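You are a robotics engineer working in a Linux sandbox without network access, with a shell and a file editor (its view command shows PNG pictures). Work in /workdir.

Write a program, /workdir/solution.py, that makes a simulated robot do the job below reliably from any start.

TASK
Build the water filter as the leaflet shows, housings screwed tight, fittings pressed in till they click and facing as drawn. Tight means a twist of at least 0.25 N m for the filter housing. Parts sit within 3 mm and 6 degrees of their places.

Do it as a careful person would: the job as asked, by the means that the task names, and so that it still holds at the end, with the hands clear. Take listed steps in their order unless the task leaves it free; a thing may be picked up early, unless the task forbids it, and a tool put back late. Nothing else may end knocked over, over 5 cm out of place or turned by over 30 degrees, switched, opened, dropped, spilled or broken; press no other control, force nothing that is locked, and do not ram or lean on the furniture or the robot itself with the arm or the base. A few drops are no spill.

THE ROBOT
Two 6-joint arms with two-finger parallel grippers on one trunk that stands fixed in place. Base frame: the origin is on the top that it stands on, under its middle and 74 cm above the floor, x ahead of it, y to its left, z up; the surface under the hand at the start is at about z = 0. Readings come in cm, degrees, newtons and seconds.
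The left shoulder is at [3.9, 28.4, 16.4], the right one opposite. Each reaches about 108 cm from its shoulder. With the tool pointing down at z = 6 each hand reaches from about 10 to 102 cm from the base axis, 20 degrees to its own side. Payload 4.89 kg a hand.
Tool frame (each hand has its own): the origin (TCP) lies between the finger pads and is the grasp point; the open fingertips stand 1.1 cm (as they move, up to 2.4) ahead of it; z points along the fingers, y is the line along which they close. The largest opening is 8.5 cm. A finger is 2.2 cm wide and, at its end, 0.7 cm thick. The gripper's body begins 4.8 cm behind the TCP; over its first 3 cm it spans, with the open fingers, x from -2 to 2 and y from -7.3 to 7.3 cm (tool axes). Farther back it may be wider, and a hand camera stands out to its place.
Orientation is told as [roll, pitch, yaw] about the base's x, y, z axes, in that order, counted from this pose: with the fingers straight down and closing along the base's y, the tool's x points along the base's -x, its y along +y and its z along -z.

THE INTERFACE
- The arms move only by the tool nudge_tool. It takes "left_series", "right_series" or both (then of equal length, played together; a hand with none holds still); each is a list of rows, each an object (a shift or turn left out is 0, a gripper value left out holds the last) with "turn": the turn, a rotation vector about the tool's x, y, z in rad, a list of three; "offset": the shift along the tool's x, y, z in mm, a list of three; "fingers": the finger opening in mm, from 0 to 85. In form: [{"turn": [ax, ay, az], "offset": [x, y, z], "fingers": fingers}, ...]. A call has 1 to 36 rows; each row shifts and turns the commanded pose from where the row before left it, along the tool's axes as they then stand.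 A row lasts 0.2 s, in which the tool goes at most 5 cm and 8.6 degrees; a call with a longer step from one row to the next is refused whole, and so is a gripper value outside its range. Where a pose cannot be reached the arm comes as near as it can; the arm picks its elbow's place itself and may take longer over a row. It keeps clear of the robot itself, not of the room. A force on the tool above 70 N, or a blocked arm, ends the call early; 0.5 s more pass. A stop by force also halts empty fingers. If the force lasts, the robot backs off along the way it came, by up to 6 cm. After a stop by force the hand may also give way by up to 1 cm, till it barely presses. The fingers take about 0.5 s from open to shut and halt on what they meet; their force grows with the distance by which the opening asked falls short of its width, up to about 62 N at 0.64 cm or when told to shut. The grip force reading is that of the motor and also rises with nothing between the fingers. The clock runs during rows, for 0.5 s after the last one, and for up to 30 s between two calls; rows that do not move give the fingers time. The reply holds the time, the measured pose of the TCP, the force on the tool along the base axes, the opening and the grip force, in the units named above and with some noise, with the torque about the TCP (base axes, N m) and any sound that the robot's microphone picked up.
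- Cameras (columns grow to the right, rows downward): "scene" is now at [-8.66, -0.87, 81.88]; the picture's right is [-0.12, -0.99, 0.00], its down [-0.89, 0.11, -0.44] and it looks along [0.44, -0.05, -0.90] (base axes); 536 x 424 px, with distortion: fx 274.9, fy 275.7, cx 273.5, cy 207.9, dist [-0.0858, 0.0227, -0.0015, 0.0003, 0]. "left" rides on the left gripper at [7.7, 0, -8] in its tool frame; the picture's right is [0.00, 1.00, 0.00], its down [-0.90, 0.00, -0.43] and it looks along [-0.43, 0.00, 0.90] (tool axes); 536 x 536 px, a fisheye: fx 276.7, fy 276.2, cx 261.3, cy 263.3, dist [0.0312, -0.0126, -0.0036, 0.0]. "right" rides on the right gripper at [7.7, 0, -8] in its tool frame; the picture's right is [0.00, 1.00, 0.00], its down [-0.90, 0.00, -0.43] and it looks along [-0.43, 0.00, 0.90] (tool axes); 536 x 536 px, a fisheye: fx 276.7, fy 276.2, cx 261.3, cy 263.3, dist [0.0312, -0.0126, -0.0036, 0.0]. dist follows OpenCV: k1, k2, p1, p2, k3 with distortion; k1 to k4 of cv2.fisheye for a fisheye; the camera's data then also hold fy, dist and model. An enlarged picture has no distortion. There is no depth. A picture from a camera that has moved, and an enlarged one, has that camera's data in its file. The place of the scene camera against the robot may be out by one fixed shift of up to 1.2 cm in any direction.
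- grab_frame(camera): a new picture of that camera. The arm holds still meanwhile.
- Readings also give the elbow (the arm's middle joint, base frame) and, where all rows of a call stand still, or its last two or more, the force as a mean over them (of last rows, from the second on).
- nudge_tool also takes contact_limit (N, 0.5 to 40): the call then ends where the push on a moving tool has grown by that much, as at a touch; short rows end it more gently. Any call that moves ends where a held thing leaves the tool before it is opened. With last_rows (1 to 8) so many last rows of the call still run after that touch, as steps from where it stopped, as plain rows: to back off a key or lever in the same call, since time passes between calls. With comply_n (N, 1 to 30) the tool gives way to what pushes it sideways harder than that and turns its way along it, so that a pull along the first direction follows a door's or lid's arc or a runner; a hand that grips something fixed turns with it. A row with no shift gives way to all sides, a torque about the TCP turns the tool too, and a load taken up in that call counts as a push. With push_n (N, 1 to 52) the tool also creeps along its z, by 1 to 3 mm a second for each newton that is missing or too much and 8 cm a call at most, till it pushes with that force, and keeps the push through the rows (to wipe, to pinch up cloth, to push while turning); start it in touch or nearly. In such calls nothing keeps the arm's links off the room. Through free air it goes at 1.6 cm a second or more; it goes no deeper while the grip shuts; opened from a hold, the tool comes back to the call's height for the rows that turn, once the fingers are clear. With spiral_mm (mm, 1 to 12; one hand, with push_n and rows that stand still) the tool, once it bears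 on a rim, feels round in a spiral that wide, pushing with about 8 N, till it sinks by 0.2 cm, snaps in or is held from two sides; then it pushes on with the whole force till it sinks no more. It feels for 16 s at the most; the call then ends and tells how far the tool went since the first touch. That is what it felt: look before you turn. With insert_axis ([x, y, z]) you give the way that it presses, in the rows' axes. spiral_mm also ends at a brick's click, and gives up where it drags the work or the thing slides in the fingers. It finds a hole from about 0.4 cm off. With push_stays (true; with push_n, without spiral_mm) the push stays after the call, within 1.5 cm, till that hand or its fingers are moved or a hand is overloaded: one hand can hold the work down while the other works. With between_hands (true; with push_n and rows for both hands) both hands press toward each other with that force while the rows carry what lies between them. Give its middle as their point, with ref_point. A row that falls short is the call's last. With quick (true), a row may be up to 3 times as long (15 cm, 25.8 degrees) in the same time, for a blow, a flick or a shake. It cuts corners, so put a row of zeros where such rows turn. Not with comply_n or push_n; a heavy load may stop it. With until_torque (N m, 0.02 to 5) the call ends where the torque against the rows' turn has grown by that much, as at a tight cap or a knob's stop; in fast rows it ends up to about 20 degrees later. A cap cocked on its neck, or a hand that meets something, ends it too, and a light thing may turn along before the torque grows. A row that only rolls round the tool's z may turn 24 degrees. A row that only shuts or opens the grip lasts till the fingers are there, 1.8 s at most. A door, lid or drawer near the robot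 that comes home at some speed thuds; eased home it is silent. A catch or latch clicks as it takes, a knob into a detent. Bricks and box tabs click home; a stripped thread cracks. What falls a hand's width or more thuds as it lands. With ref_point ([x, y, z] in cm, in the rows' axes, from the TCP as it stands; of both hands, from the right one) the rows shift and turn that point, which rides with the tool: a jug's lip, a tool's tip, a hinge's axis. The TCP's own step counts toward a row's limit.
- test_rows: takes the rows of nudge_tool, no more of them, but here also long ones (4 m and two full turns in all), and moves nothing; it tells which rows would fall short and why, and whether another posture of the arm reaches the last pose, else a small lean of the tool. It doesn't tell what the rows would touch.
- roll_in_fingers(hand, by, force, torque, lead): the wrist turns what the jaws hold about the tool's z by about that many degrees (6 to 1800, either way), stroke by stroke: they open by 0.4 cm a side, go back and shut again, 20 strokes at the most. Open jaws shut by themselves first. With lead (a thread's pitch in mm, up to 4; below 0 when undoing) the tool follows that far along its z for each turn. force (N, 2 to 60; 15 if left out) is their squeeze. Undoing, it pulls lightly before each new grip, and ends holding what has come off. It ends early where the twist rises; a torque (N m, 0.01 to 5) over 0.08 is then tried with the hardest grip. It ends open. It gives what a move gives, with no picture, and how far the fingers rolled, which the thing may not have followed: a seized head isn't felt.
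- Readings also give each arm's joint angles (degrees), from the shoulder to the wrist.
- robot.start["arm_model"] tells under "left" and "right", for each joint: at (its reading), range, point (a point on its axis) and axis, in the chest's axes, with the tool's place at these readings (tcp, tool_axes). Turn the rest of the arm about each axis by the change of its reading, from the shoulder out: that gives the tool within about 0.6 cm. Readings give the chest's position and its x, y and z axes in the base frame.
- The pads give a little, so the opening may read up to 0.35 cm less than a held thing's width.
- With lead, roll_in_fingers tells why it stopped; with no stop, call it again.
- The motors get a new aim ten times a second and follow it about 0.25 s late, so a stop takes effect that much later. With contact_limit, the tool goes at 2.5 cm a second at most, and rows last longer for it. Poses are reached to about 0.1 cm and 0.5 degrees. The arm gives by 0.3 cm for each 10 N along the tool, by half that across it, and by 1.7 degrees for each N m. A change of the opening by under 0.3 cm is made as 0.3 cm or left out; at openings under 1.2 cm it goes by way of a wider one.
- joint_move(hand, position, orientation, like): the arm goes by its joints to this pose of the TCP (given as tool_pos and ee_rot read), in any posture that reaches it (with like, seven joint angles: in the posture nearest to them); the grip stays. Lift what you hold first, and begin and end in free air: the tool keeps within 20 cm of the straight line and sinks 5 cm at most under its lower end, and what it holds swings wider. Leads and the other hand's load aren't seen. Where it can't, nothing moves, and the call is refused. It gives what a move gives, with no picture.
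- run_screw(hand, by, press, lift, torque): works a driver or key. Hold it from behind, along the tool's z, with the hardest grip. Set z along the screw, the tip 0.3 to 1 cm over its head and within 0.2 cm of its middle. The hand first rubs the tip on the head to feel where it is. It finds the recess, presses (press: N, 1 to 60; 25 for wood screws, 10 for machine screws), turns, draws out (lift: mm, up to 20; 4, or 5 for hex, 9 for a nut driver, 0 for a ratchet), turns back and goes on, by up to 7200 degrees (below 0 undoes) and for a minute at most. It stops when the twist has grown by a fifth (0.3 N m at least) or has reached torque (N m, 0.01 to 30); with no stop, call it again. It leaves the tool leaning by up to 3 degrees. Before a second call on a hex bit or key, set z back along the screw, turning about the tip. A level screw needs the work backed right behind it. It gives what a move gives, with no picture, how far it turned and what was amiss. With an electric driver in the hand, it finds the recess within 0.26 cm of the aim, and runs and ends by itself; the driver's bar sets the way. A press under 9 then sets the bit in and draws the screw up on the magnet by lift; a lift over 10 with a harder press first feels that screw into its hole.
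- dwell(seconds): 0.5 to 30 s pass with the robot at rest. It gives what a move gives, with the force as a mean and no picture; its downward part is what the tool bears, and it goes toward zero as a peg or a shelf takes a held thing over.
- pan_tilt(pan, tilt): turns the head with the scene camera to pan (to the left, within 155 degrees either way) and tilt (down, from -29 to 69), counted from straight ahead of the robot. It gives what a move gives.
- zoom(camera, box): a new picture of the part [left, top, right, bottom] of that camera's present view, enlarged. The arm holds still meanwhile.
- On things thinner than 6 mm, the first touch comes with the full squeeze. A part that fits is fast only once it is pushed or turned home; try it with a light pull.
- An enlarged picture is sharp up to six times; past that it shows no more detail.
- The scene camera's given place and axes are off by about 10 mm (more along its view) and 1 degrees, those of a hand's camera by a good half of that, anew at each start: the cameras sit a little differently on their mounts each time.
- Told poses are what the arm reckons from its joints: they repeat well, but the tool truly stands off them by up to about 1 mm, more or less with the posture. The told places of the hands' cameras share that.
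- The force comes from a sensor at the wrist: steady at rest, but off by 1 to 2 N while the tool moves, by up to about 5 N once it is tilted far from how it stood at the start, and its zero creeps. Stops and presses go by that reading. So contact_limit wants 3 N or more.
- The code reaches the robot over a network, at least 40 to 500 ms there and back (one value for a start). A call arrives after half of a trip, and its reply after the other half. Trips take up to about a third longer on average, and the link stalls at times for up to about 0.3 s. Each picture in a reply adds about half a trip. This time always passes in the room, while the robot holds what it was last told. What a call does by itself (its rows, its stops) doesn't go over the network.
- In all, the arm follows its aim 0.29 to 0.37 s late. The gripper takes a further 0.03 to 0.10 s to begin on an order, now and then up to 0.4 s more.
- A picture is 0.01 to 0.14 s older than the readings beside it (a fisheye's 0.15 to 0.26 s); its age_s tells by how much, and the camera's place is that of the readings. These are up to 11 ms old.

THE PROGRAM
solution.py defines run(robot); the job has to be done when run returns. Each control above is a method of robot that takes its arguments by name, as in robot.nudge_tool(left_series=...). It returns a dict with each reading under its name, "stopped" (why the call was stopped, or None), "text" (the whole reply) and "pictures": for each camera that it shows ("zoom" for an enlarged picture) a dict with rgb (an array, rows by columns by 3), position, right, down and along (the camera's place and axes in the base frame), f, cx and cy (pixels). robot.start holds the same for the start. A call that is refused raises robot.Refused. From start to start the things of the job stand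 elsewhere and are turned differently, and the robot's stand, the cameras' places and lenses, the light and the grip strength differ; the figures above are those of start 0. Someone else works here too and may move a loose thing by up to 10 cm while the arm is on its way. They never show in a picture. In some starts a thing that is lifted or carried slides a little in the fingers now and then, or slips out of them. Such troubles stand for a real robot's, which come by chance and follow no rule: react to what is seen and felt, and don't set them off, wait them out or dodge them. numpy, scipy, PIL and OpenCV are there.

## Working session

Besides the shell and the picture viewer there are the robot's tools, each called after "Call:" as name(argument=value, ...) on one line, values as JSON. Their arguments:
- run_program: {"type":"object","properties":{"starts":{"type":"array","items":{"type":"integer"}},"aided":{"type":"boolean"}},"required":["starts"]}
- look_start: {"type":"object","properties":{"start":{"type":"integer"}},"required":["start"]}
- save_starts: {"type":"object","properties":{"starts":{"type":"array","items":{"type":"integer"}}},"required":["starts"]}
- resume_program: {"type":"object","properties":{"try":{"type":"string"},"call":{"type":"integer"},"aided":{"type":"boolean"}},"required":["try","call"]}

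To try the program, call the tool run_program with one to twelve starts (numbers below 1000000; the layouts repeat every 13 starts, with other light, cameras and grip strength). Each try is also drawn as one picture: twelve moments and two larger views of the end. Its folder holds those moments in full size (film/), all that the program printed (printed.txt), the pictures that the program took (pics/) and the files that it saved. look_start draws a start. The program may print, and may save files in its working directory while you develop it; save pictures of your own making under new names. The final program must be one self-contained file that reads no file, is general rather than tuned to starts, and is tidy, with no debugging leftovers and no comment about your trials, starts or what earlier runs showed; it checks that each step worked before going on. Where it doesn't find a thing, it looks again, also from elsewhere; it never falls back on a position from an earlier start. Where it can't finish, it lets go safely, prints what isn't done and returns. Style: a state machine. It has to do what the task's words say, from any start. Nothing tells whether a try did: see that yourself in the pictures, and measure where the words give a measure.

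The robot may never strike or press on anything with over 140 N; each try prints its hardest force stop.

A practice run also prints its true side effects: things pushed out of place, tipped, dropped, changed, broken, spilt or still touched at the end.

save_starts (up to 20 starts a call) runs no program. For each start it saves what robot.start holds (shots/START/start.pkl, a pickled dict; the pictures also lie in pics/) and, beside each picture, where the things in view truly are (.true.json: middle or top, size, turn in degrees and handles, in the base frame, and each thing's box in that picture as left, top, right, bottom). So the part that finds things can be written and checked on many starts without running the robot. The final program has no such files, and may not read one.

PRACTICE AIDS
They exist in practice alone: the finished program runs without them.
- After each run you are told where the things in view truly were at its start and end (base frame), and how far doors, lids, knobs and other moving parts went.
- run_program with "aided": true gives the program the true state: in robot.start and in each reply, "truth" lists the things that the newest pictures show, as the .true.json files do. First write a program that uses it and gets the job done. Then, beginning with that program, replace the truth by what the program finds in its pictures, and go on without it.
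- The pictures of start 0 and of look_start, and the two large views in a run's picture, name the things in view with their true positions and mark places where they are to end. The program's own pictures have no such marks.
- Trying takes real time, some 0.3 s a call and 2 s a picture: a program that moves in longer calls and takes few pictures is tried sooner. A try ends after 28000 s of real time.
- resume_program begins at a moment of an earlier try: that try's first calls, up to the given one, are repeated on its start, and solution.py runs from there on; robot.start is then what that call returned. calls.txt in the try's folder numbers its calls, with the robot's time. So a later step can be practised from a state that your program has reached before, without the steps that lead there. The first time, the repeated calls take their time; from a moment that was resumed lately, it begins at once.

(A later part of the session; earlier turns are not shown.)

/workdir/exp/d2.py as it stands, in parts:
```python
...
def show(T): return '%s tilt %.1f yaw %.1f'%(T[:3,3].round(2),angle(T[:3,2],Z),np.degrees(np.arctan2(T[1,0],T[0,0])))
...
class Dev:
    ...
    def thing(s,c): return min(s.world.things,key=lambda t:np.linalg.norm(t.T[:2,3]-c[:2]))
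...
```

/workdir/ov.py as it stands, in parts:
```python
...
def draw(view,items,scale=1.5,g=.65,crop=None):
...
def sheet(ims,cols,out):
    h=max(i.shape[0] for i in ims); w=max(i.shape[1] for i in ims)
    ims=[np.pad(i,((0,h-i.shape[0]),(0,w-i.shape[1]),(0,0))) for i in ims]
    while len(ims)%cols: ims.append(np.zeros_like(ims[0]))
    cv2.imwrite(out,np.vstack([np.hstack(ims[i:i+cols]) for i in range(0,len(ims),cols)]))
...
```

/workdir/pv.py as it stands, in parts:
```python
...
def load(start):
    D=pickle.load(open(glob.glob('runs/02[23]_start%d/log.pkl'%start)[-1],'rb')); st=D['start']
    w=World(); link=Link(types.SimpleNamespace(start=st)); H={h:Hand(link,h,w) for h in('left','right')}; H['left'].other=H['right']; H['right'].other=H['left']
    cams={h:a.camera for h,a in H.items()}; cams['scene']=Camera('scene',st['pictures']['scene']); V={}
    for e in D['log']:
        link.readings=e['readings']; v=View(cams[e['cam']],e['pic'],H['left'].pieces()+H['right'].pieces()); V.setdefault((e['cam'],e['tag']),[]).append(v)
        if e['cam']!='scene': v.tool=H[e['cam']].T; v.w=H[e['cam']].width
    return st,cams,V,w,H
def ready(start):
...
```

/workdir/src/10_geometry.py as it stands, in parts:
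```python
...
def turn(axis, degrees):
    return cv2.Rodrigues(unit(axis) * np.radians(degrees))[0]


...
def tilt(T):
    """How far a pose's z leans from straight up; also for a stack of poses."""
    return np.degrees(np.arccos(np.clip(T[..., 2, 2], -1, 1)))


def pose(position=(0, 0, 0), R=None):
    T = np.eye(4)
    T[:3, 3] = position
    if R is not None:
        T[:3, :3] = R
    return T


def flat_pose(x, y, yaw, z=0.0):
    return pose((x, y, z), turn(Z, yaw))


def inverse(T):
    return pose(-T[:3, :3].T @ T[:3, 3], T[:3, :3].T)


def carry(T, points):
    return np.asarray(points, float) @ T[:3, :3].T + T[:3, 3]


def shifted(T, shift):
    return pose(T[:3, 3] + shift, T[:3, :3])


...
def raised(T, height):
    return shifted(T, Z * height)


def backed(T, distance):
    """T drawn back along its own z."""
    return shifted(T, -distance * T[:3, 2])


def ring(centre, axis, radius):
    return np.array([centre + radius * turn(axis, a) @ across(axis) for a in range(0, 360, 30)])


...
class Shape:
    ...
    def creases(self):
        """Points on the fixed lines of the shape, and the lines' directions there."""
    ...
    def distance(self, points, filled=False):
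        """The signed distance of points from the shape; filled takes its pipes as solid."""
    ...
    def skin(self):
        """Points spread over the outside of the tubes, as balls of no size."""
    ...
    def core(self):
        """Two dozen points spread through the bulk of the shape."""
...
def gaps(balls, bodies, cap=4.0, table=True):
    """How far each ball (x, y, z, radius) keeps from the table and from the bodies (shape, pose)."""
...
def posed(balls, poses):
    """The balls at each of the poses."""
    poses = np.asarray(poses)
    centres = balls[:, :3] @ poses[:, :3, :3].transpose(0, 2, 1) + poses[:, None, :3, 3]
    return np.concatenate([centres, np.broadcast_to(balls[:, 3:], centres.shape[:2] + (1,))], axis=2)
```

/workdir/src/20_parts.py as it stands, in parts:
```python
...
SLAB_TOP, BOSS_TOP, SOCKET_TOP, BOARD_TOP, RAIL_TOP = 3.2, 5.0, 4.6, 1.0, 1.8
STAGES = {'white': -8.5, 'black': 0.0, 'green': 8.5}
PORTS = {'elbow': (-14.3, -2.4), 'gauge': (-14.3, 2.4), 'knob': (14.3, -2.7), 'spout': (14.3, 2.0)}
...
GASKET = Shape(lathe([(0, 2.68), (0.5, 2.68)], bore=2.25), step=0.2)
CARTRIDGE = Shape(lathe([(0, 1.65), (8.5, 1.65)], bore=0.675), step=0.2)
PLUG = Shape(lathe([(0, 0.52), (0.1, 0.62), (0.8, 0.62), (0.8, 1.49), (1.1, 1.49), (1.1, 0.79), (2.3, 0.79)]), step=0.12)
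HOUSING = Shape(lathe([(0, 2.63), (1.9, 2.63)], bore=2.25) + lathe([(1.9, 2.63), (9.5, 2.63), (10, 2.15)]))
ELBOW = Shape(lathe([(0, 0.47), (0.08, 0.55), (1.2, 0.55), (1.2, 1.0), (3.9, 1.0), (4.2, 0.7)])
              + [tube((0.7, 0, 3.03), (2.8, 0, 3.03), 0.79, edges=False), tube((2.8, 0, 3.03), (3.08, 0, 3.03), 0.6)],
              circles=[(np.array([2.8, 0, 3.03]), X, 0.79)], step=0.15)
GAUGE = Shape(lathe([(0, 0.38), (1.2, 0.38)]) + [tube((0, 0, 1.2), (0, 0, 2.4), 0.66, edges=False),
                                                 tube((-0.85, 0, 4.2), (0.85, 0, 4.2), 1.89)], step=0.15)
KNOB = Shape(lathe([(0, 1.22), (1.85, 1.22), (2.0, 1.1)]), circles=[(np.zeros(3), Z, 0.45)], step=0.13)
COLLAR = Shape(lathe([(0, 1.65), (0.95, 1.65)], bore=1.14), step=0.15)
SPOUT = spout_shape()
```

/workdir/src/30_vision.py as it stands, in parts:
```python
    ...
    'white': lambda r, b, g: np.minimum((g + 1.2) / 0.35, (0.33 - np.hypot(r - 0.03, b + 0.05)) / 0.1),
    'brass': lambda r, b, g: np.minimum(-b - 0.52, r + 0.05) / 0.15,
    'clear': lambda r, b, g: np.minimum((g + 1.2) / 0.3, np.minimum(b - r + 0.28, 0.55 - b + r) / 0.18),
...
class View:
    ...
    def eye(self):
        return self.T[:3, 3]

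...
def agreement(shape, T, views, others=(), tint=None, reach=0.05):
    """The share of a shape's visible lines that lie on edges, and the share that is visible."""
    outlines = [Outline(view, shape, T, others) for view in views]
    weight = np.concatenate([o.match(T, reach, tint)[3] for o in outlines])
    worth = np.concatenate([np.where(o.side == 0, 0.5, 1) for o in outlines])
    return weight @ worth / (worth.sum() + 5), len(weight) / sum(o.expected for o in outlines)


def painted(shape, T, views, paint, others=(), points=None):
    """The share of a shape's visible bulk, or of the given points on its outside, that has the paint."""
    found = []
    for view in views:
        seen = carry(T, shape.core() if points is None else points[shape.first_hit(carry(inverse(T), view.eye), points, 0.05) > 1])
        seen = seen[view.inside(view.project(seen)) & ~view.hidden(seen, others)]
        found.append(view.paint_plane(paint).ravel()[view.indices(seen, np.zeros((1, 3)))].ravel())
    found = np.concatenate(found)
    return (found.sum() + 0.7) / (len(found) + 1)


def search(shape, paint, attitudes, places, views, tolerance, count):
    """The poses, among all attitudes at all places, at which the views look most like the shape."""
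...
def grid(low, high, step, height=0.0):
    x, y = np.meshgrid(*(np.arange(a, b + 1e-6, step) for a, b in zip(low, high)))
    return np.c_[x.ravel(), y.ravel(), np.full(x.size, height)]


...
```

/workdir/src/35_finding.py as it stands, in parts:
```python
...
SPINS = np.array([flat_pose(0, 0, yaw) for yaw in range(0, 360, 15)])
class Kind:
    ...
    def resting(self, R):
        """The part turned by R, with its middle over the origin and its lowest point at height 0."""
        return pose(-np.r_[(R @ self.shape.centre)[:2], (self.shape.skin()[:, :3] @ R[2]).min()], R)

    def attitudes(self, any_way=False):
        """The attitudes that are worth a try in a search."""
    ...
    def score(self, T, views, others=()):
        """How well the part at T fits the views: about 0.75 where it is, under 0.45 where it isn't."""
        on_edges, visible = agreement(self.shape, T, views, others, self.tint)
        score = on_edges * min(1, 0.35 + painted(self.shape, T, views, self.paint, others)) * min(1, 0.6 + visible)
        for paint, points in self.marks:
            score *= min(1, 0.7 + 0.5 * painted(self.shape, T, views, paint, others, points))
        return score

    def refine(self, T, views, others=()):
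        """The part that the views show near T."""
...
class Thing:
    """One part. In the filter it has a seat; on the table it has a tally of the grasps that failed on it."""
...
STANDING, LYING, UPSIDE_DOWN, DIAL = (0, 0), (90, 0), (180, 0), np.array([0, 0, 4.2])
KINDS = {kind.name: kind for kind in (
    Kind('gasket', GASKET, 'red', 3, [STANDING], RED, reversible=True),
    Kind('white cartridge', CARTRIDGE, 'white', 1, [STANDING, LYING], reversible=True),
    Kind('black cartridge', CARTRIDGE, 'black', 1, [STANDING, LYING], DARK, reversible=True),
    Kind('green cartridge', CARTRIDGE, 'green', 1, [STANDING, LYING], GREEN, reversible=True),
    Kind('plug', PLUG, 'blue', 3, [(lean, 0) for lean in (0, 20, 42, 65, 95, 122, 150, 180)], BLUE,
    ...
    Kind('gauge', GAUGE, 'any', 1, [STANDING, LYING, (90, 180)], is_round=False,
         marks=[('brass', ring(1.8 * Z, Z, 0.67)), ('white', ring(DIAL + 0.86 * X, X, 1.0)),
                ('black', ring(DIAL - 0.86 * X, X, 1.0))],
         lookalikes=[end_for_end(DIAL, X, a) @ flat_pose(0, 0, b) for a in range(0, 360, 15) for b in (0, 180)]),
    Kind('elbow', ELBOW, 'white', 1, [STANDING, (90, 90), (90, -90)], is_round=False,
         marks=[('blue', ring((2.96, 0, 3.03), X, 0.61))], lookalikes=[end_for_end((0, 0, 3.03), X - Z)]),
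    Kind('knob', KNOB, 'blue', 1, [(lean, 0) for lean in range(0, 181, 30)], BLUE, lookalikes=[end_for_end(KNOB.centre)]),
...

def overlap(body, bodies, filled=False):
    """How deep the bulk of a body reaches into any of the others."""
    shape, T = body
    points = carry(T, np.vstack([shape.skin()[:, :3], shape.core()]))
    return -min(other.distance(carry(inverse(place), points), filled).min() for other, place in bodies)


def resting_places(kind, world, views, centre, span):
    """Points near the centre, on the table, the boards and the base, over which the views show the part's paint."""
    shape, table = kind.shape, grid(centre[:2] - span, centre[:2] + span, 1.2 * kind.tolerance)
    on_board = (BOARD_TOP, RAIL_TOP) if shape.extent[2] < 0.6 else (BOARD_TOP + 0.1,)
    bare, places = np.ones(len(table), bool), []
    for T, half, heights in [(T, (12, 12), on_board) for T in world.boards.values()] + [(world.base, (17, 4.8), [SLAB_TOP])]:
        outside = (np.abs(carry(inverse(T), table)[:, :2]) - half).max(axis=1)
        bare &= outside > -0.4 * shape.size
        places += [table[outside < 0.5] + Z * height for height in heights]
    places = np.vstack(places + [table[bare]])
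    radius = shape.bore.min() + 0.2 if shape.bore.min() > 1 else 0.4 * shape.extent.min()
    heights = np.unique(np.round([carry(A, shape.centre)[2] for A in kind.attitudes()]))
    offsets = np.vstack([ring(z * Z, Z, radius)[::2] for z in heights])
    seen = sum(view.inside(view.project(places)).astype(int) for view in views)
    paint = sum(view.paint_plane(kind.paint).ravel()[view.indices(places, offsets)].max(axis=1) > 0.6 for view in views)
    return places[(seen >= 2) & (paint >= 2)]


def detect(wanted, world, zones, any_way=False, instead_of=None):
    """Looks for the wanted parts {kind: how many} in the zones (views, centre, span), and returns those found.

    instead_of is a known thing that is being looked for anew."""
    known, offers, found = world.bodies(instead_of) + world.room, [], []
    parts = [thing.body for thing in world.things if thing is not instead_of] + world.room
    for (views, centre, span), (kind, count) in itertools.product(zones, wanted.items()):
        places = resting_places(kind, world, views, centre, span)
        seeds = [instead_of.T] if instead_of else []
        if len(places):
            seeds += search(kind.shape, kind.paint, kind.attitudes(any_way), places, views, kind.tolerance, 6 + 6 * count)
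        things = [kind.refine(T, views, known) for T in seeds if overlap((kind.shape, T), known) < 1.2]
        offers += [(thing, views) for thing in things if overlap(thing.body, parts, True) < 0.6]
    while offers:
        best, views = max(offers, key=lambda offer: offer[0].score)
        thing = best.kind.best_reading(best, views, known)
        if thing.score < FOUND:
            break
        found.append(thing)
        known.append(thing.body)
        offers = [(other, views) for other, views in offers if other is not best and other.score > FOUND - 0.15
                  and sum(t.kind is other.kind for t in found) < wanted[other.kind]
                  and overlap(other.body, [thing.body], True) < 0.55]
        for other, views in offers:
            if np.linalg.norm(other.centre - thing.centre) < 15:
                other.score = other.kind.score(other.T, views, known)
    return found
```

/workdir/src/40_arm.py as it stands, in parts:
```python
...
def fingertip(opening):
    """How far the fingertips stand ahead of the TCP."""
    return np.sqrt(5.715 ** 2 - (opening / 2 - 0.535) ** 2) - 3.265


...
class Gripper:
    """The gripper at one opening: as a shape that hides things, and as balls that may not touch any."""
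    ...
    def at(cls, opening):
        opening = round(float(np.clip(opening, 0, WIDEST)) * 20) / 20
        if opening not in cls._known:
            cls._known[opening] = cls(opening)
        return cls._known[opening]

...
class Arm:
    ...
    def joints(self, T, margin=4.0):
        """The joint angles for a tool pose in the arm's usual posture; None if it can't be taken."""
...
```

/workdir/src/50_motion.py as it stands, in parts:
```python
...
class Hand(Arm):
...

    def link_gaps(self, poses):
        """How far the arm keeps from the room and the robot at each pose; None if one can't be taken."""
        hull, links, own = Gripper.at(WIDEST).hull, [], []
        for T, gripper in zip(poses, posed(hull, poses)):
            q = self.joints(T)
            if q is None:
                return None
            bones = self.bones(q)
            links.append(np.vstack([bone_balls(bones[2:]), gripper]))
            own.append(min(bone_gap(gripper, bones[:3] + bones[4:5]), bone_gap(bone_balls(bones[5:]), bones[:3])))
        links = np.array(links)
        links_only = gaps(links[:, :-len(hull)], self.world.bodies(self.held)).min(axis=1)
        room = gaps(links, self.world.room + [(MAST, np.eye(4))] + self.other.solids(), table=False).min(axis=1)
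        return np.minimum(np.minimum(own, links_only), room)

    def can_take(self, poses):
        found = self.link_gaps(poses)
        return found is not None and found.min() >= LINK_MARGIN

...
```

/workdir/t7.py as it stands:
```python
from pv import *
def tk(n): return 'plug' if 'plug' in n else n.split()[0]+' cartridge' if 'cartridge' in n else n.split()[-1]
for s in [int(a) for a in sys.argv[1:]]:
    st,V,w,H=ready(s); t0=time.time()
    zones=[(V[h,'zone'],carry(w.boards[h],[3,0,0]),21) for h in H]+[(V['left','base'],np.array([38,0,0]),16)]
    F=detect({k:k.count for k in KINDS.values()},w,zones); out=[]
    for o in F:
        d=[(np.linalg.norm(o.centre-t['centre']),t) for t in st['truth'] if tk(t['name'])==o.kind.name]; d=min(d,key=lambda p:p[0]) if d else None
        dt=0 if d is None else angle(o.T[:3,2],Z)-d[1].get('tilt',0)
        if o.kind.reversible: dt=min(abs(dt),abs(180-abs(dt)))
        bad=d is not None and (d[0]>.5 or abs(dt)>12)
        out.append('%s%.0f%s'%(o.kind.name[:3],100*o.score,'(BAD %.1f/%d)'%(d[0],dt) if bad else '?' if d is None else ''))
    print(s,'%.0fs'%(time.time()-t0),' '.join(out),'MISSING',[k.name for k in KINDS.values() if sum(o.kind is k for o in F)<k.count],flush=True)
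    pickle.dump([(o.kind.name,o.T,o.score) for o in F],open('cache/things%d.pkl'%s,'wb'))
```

View /workdir/v/a.png

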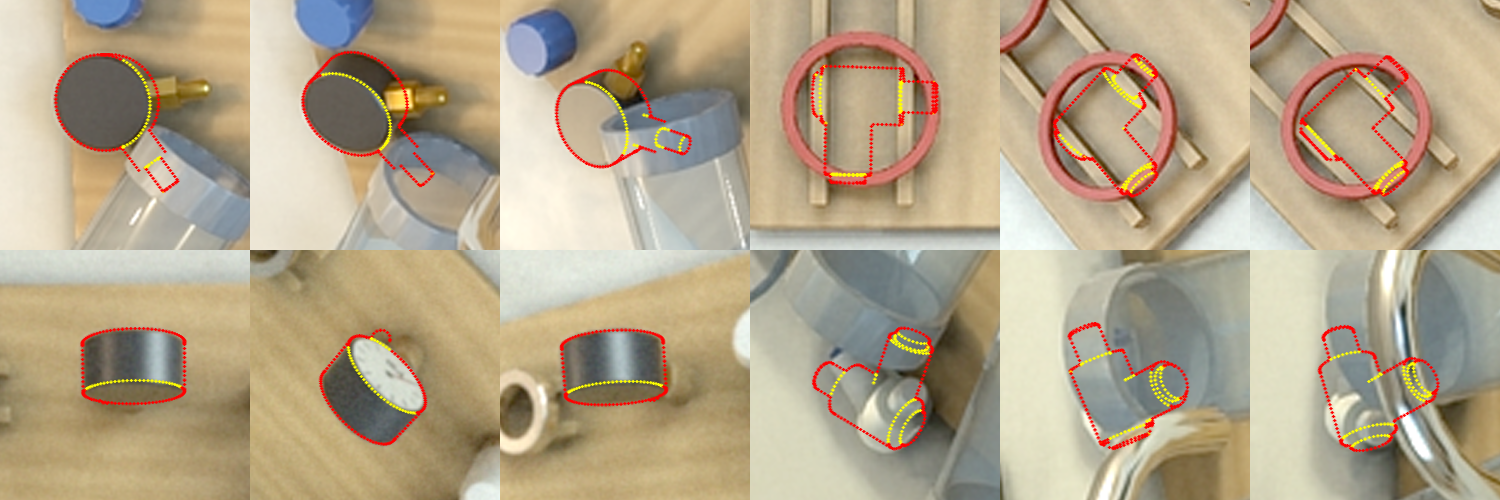

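```bash
cd /workdir && python3 - <<'EOF'
s=open('src/30_vision.py').read()
s=s.replace("    'brass': lambda","    'bluish': lambda r, b, g: (b - r - 0.02) / 0.15,\n    'brass': lambda")
s=s.replace("np.minimum(-b - 0.52, r + 0.05) / 0.15","np.minimum(-b - 0.45, r + 0.05) / 0.15")
s=s.replace("return (found.sum() + 0.7) / (len(found) + 1)","return (found.sum() + 1) / (len(found) + 2)")
s=s.replace("    return (found.sum() + 1) / (len(found) + 2)","    return (found.sum() + 0.8) / (len(found) + 2)")
open('src/30_vision.py','w').write(s)
s=open('src/35_finding.py').read()
s=s.replace("""('white', ring(DIAL + 0.86 * X, X, 1.0)),
                ('black', ring(DIAL - 0.86 * X, X, 1.0))],""","""('white', ring(DIAL + 0.86 * X, X, 1.0))],""")
s=s.replace("marks=[('blue', ring","marks=[('bluish', ring")
s=s.replace('''        return score

    def refine''','''        return score * (1 - clash((self.shape, T), others)) ** 2

    def refine''')
a=s.index('def overlap('); b=s.index('def resting_places')
s=s[:a]+'''def clash(body, bodies):
    """The share of a body that lies in the table or in other bodies. A loose part counts as solid throughout."""
    shape, T = body
    points = carry(T, np.vstack([shape.skin()[:, :3], shape.core()]))
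    depth = -points[:, 2]
    for other, place in bodies:
        depth = np.maximum(depth, -other.distance(carry(inverse(place), points), not len(other.boxes)))
    return np.clip((depth - 0.12) / 0.12, 0, 1).mean()


'''+s[b:]
s=s.replace('''    parts = [thing.body for thing in world.things if thing is not instead_of] + world.room
''','')
s=s.replace('''        things = [kind.refine(T, views, known) for T in seeds if overlap((kind.shape, T), known) < 1.2]
        offers += [(thing, views) for thing in things if overlap(thing.body, parts, True) < 0.6]
''','''        offers += [(kind.refine(T, views, known), views) for T in seeds if clash((kind.shape, T), known) < 0.5]
''')
s=s.replace('''
                  and overlap(other.body, [thing.body], True) < 0.55]''','''
                  and np.linalg.norm(other.centre - thing.centre) > 1.5]''')
open('src/35_finding.py','w').write(s)
EOF
(python3 t7.py 13 15 17 19 21 23 25 > cache/o0.txt 2>&1 ; python3 t7.py 14 16 18 20 22 24 27 > cache/o1.txt 2>&1) &
cd /workdir
cat > src/60_plan.py <<'EOF'
# ------------------------------------------------------------------- choosing grasps and places

STEEPEST, APPROACH, LIFT = 72, 3.0, 3.2
ANY_LEAN, BITES = (0, 15, 30, 38, 45, 52, 60, 75, 90), (0.15, 0.4, 0.8, 1.2)


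def pinch(point, closing, width, line, leans=ANY_LEAN, bites=BITES, cost=0.0):
    """Where the pads may bear on a part: along the line through the point. The tool leans from the
    part's axis by one of the leans, and its fingertips pass the point by one of the bites."""
    return np.array(point, float), closing, width, line, leans, bites, cost


PINCHES = {
    GASKET: [pinch((0, 2.32, 0.35), Y, 0.72, 0.15 * Z, [0], [0.24])],
    CARTRIDGE: [pinch((0, 0, z), Y, 3.3, 1.3 * Z, cost=cost) for z, cost in ((7.2, 0), (5.5, 0.1))],
    PLUG: [pinch((0, 0, 1.75), Y, 1.58, 0.55 * Z, bites=(0.0, 0.2, 0.45)),
           pinch((0, 0, 0.95), Y, 2.98, 0.15 * Z, (0, 30, 45, 60, 75, 90, 105, 120, 135), (0.25, 0.5), 0.3)],
    HOUSING: [pinch((0, 0, z), Y, 5.3, 1.3 * Z, leans, cost=cost) for z, leans, cost in
              ((8.2, ANY_LEAN, 0), (6.0, ANY_LEAN, 0.1), (1.5, (120, 135, 150), 0.3))],
    GAUGE: [pinch(DIAL, X, 1.7, 1.2 * Z, (0, 15, 30), (0.4, 0.9)), pinch(DIAL, Y, 3.78, 0.8 * X, cost=0.2)],
    ELBOW: [pinch((0, 0, 2.9), Y, 2.0, 1.0 * Z, ANY_LEAN + (105, 120)),
            pinch((1.04, 0, 3.03), X, 4.08, 0.55 * Z, ANY_LEAN + (105, 120), (0.25, 0.5), 0.2)],
    KNOB: [pinch((0, 0, 1.2), Y, 2.44, 0.65 * Z, ANY_LEAN + (120, 135), (0.15, 0.4, 0.65))],
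    COLLAR: [pinch((0, 0, 0.55), Y, 3.3, 0.4 * Z, (0, 10, 20, 45), (0.15, 0.35))],
    SPOUT: [pinch((0.55, 0, 13.6), Y, 1.0, 1.2 * Z, (0, 15), [1.2]), pinch((0, 0, 9), X, 1.0, 1.3 * Z, (45, 60), cost=0.5)]}


class Grasp:
    """The tool's pose in a part's frame, the width between the pads there, and how poor the hold is."""

    _known = {}

    def __init__(self, G, width, cost):
        self.G, self.width, self.cost = G, width, cost
        self.lean = 180 - tilt(G)

    @classmethod
    def all_of(cls, kind):
        if kind.shape not in cls._known:
            cls._known[kind.shape] = [grasp for each in PINCHES[kind.shape] for grasp in cls.of_pinch(kind, *each)]
        return cls._known[kind.shape]

    @classmethod
    def of_pinch(cls, kind, point, closing, width, line, leans, bites, cost):
        body = np.vstack([kind.shape.skin()[:, :3], kind.shape.creases()[:, :3]])
        contact, length = point + np.linspace(-1, 1, 21)[:, None] * line, 2 * np.linalg.norm(line)
        leans = sorted({sign * lean for lean in leans for sign in ([1] if kind.is_round else [1, -1])})
        for lean, bite, side, y in itertools.product(leans, bites, (0, -0.55, 0.55), (closing, -closing)):
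            z = turn(closing, lean) @ -Z
            G = pose(point + side * np.cross(y, z) + (bite - fingertip(width)) * z, np.array([np.cross(y, z), y, z]).T)
            local = carry(inverse(G), contact)
            held = length * np.mean((np.abs(local[:, 0]) < 0.95) & (local[:, 2] < fingertip(width) - 0.05))
            if ((lean or not side) and held >= min(0.65, 0.75 * length)
                    and Gripper.at(width + 0.4).shape.distance(carry(inverse(G), body)).min() > 0.13):
                yield cls(G, width, cost + 0.5 * max(0, 1 - held / min(length, 2.0)) + 0.2 * abs(side))


class Seat:
    """A place for a part, on the base, a board or the table.

    The part meets the seat's mouth at the height `mouth` over its place. It has to come down straight
    from the height `shaft` on, and the fingers bring it down to the height `landing` with that force."""

    def __init__(self, name, kind, support, T, mouth, shaft=0.0, landing=0.0, force=5.0, any_yaw=None):
        self.name, self.kind, self.support, self.T = name, KINDS[kind], support, T
        self.mouth, self.shaft, self.landing, self.force = mouth, max(shaft, mouth), landing, force
        self.any_yaw = self.kind.is_round if any_yaw is None else any_yaw

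    def frame(self, world):
        return {'base': world.base, 'table': np.eye(4), **world.boards}[self.support]

    def stances(self):
        """The poses on the support that put a part in this seat."""
        middle = pose(self.T[:3, 3] if tilt(self.T) < 1 else carry(self.T, self.kind.shape.centre))
        return middle @ SPINS @ inverse(middle) @ self.T if self.any_yaw else self.T[None]


def assembly():
    """The seats in the base, in the leaflet's order."""
    def stage(kind, z, mouth, **more):
        return [Seat(f'{kind.format(colour)} at the {colour} dot', kind.format(colour), 'base', pose((x, 0, z)), mouth, **more)
                for colour, x in STAGES.items()]

    def fitting(kind, port, z, mouth, yaw=0, **more):
        return [Seat(kind, kind, 'base', flat_pose(*PORTS[port], yaw, z), mouth, **more)]

    return (stage('gasket', SLAB_TOP, 1.8, landing=2.0, force=4) + stage('{} cartridge', SLAB_TOP, 1.8, force=8)
            + stage('plug', 10.9, 0.8, force=22) + stage('housing', 3.68, 1.32, shaft=9.6, landing=0.95, force=6)
            + fitting('gauge', 'gauge', 3.4, 1.2, -90) + fitting('elbow', 'elbow', 3.4, 1.2, 180)
            + fitting('knob', 'knob', 3.84, 1.21) + fitting('collar', 'spout', SLAB_TOP, 1.4)
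            + fitting('spout', 'spout', 3.0, 1.6))


HOLDERS = [Seat('holder', kind, side, pose(place), mouth, any_yaw=True) for kind, side, place, mouth in (
    ('plug', 'left', (-0.2, -7.8, 1.2), 0.8), ('plug', 'left', (-0.2, 0, 1.2), 0.8), ('plug', 'left', (-0.2, 7.8, 1.2), 0.8),
    ('elbow', 'right', (-7.8, 6, 1.4), 1.2), ('gauge', 'right', (-7.8, 0, 1.4), 1.2), ('spout', 'right', (-0.5, 7.2, 1.0), 2.6))]
STEADY = {GASKET: [[STANDING]], COLLAR: [[STANDING]], PLUG: [[(41, 0), (-41, 0)]],
          GAUGE: [[LYING, (90, 180)]], ELBOW: [[(90, 90), (90, -90)]], SPOUT: [[(90, 90), (90, -90)]],
          **dict.fromkeys((CARTRIDGE, HOUSING, KNOB), [[STANDING], [LYING, (-90, 0)]])}


def stopovers(world, thing):
    """Lists of places to set a part down for a new grasp, the most helpful list first."""
    kind, bodies = thing.kind, world.bodies(thing)
    taken = [other.body for other in world.things]
    yield [seat for seat in HOLDERS if seat.kind is kind and clash((kind.shape, seat.frame(world) @ seat.T), taken) < 0.02]
    places = grid((20, -42), (52, 42), 2, 1.0)
    room = gaps(np.pad(places, ((0, 0), (0, 1))), bodies + world.room, 8, table=False)
    worth, spots = room - 0.08 * np.linalg.norm(places - (38, 0, 0), axis=1), []
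    for k in np.argsort(-worth):
        if (room[k] > 3 and np.linalg.norm(places[k] - thing.centre) > 6 and len(spots) < 4
                and all(np.linalg.norm(places[k] - spot) > 9 for spot in spots)):
            spots.append(places[k] * (1, 1, 0))
    for rests in STEADY[kind.shape]:
        yield [Seat('table', kind.name, 'table', shifted(kind.resting(turn(Y, lean) @ turn(Z, spin)), spot), 0.0, any_yaw=True)
               for lean, spin in rests for spot in spots]


class Move:
    """How a hand takes a thing, which stands at `source`, and in which pose on a seat's support it leaves it."""

    def __init__(self, cost, hand, grasp, source, opening, seat, target):
        self.cost, self.hand, self.grasp, self.source, self.opening = cost, hand, grasp, source, opening
        self.seat, self.target = seat, target


def lean_cost(poses):
    lean = 180 - tilt(poses)
    return np.where(lean < STEEPEST, 0.5 * (lean / 40) ** 2, np.inf)


def crowding(poses, opening, bodies):
    """How badly the gripper is hemmed in at each pose; infinite where it would touch something."""
    gripper = Gripper.at(opening)
    free = gaps(posed(gripper.balls, poses), bodies, 1.5)
    short = np.clip(1 - free / np.where(gripper.on_pad, 0.5, 1.2), 0, None)
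    cost = 1.2 * short.max(axis=1) ** 2 + 0.02 * (short ** 2).sum(axis=1)
    return np.where((free > np.where(gripper.on_pad, 0.06, 0.25)).all(axis=1), cost, np.inf)


def station(hand, thing, poses, width, opening, rise, shunned=()):
    """The best of the tool poses at which to take or leave a thing: (cost, index); the index is None if none will do.

    The open hand comes or goes along its own axis, the shut one straight up by `rise`."""
    bodies = hand.world.bodies(thing) + hand.world.room
    cost = lean_cost(poses) + 0.0008 * np.degrees(np.arccos(np.clip(poses[:, :3, 0] @ hand.aim[:3, 0], -1, 1)))
    for P in shunned:
        cost = cost + 1.5 * (np.abs(poses[:, :3, :3] - P[:3, :3]).max(axis=(1, 2)) < 0.45)
    worst = np.zeros(len(poses))
    for jaws, back, up in ((opening, 0, 0), (width, 0, 0), (opening, APPROACH / 2, 0), (opening, APPROACH, 0),
                           (width, 0, rise / 3), (width, 0, 2 * rise / 3), (width, 0, rise)):
        left = np.flatnonzero(np.isfinite(cost + worst))
        if len(left):
            worst[left] = np.maximum(worst[left], crowding([raised(backed(P, back), up) for P in poses[left]], jaws, bodies))
    for k in np.argsort(cost + worst):
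        if not np.isfinite(cost[k] + worst[k]):
            break
        if all(hand.can_take([P]) for P in (poses[k], backed(poses[k], APPROACH), raised(poses[k], rise))):
            return cost[k] + worst[k], k
    return np.inf, None


def plan(hand, thing, seats, grasps=None, dearest=6.0):
    """The cheapest move by which the hand brings the thing to one of the seats, or None."""
    sources, offers, takes, best = thing.stances(), [], {}, None
    targets = {seat: raised_all(seat.frame(hand.world) @ seat.stances(), seat.landing) for seat in seats}
    for grasp, seat in itertools.product(grasps or Grasp.all_of(thing.kind), seats):
        offers.append((grasp.cost + lean_cost(sources @ grasp.G).min(), lean_cost(targets[seat] @ grasp.G).min(), grasp, seat))
    for at_source, at_target, grasp, seat in sorted(offers, key=lambda offer: offer[0] + offer[1]):
        if at_source + at_target > dearest:
            break
        for spare, penalty in ((1.6, 0), (0.8, 0.3)):
            if (grasp, spare) not in takes:
                takes[grasp, spare] = station(hand, thing, sources @ grasp.G, grasp.width, grasp.width + spare, LIFT, thing.failed)
        (cost, source), spare = min(((takes[grasp, spare][0] + penalty, takes[grasp, spare][1]), spare)
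                                    for spare, penalty in ((1.6, 0), (0.8, 0.3)))
        if grasp.cost + cost + at_target < dearest:
            more, target = station(hand, thing, targets[seat] @ grasp.G, grasp.width, grasp.width + LET_GO,
                                   seat.shaft - seat.landing + 1.5)
            if grasp.cost + cost + more < dearest:
                best = Move(grasp.cost + cost + more, hand, grasp, sources[source], grasp.width + spare, seat, seat.stances()[target])
                dearest = best.cost - 0.15
    return best


def raised_all(poses, height):
    return pose(Z * height) @ poses


LET_GO = 0.7
EOF
python3 - <<'EOF'
s=open('/workdir/src/50_motion.py').read()
s=s.replace('''    def link_gaps(self, poses):''','''    def link_gaps(self, poses, margin=4):''').replace('''            q = self.joints(T)
            if q is None:
                return None
            bones''','''            q = self.joints(T, margin)
            if q is None:
                return None
            bones''').replace("found = self.link_gaps(poses)","found = self.link_gaps(poses, 10)")
open('/workdir/src/50_motion.py','w').write(s)
EOF
wait; cat cache/o0.txt cache/o1.txt
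```

```text
Still running in the background as job /tmp/bash_jobs.1000/e0d86b16b9db (pid 4616).
```

```bash
cd /workdir; cat /tmp/bash_jobs.1000/e0d86b16b9db/stdout /tmp/bash_jobs.1000/e0d86b16b9db/stderr; ls src; uptime
```

```text
13 73s gre90 whi90 plu89 plu86 bla81 col79 gas76 gas75 spo75? kno76? gas75 hou66 gau66 hou66 elb60(BAD 0.5/1) hou57 MISSING ['plug']
15 82s bla91 plu87 plu87 plu86 kno86? whi85 gre84 col79 spo78? gas78 elb77 gas77 gau76 gas75 hou70 hou67 hou67 MISSING []
17 80s whi94 plu93 plu93 plu90 gre87 bla86 elb86 kno84? gas83 gas83 gas83 col82? gau81 spo77 hou75 hou72 hou73 MISSING []
19 96s bla91 plu88 whi85 plu88 gre84 plu89 kno83? col80 gas79 gas78 gas77 spo75? elb75 hou75 gau75 hou73 hou72 MISSING []
21 92s plu93 gre90 plu89 elb89 whi88 bla87 col86 gas85 gas85 hou84 spo83? kno85? gas81 gau74 hou73 hou70 MISSING ['plug']
23 87s plu90 whi89 plu88 gre87 plu87 bla84 kno84? gas82 gas81 elb80 gas80 spo79? col77 hou77 gau76 hou72 hou71 MISSING []
25 89s bla93 whi92 plu91 plu91 gre90 kno88? elb83 col83 gas81 spo80? gau82 gas79 gas79 hou77 hou76 hou74 MISSING ['plug']
14 86s plu92 bla91 whi91 plu89 kno88? col88 gre87 hou85 gas85 gas85 gas84 gau80 spo79? hou77 hou76 elb56(BAD 0.9/-29) MISSING ['plug']
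16 86s plu90 plu89 bla87 whi86 plu84 gau83 kno82? hou81 col81 spo80? gre78 gas77 gas76 hou76 gas75 hou75 elb74 MISSING []
18 81s bla95 plu90 plu90 plu90 gre89 whi88 gas83 col82 spo82? gas80 gas80 gau80 elb78 hou76 hou75 hou73 kno71? MISSING []
20 87s plu91 bla89 whi89 plu89 col87 plu86 elb86 gre85 kno84? gas84 gas84 gas83 spo81? hou79 gau77 hou76 hou78 MISSING []
22 87s bla93 whi93 plu93 plu89 gre88 kno85? plu85 col85 gas84 gas84 gau83 gas83 spo82? hou82 hou76 elb75 hou70 MISSING []
24 75s whi90 gre90 plu88 plu88 bla87 kno85? col83 gas81 elb79 spo79? gas79 gas77 hou76 hou74 hou71 gau68 MISSING ['plug']
27 87s plu91 gre91 plu91 whi86 plu91 kno86? hou85 gas84 bla84 spo83? gas83 col82 gau81 gas81 hou78 hou77 elb67(BAD 0.4/-22) MISSING []
00_head.py
10_geometry.py
20_parts.py
30_vision.py
35_finding.py
40_arm.py
50_motion.py
60_plan.py
 13:19:21 up  5:38,  0 users,  load average: 0.08, 0.60, 0.92
```

```bash
cd /workdir && cat > t10.py <<'EOF'
from pv import *
ims=[]
for s in (13,14,21,24):
    st,V,w,H=ready(s); F=[Thing(KINDS[n],T,sc) for n,T,sc in pickle.load(open('cache/things%d.pkl'%s,'rb'))]; w.things=F; k=KINDS['plug']; vs=V['left','zone']
    t=[t for t in st['truth'] if 'plug' in t['name'] and min(np.linalg.norm(o.centre-t['centre']) for o in F)>1][0]; c=np.array(t['centre']); print(s,c,t.get('tilt'),carry(inverse(w.boards['left']),c))
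    known=w.bodies(); P=resting_places(k,w,vs,c,2); O=[k.refine(T,vs,known) for T in search(k.shape,k.paint,k.attitudes(),P,vs,k.tolerance,10)]
    O.sort(key=lambda o:-agreement(PLUG,o.T,vs,known,k.tint)[0])
    for o in O[:3]: print('  ',show(o.T),'%.2f'%o.score,np.array(agreement(PLUG,o.T,vs,known,k.tint)),'%.2f'%clash(o.body,known))
    ims+=[draw(v,[O[0].body],crop=(c,7,250)) for v in vs]
sheet(ims,6,'v/a.png')
EOF
timeout 200 python3 t10.py
```

```text
13 [50.1 38.8  1.4] 56 [12.855 10.34   1.409]
   [49.44 38.88  0.65] tilt 58.4 yaw 0.0 0.78 [0.788 0.666] 0.01
   [49.52 38.96  0.54] tilt 56.8 yaw 0.6 0.76 [0.787 0.745] 0.02
   [49.87 39.34  0.08] tilt 33.8 yaw -42.0 0.69 [0.712 0.728] 0.02
14 [50.9 32.5  1.2] 41 [13.845  3.995  1.203]
   [50.55 33.28  0.38] tilt 40.0 yaw -63.5 0.88 [0.883 0.86 ] 0.00
   [50.59 33.29  0.36] tilt 39.6 yaw -102.9 0.88 [0.883 0.858] 0.00
   [50.55 33.25  0.37] tilt 39.1 yaw -36.8 0.88 [0.881 0.859] 0.00
21 [37.2 47.7  2.2] 10 [-0.502  9.534  2.204]
   [37.38 47.67  0.98] tilt 6.0 yaw 159.8 0.84 [0.841 0.682] 0.00
   [37.37 47.65  0.98] tilt 6.2 yaw 120.0 0.84 [0.841 0.677] 0.00
   [37.35 47.65  0.99] tilt 6.1 yaw 80.3 0.84 [0.84  0.684] 0.00
24 [35.8 37.2  2.2] 0 [3.771 3.718 2.209]
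   [35.84 37.29  0.98] tilt 4.6 yaw -80.3 0.90 [0.895 0.76 ] 0.00
   [35.83 37.29  0.98] tilt 4.4 yaw -40.8 0.89 [0.893 0.762] 0.00
   [35.87 37.27  0.97] tilt 4.2 yaw -159.2 0.89 [0.893 0.756] 0.00
```

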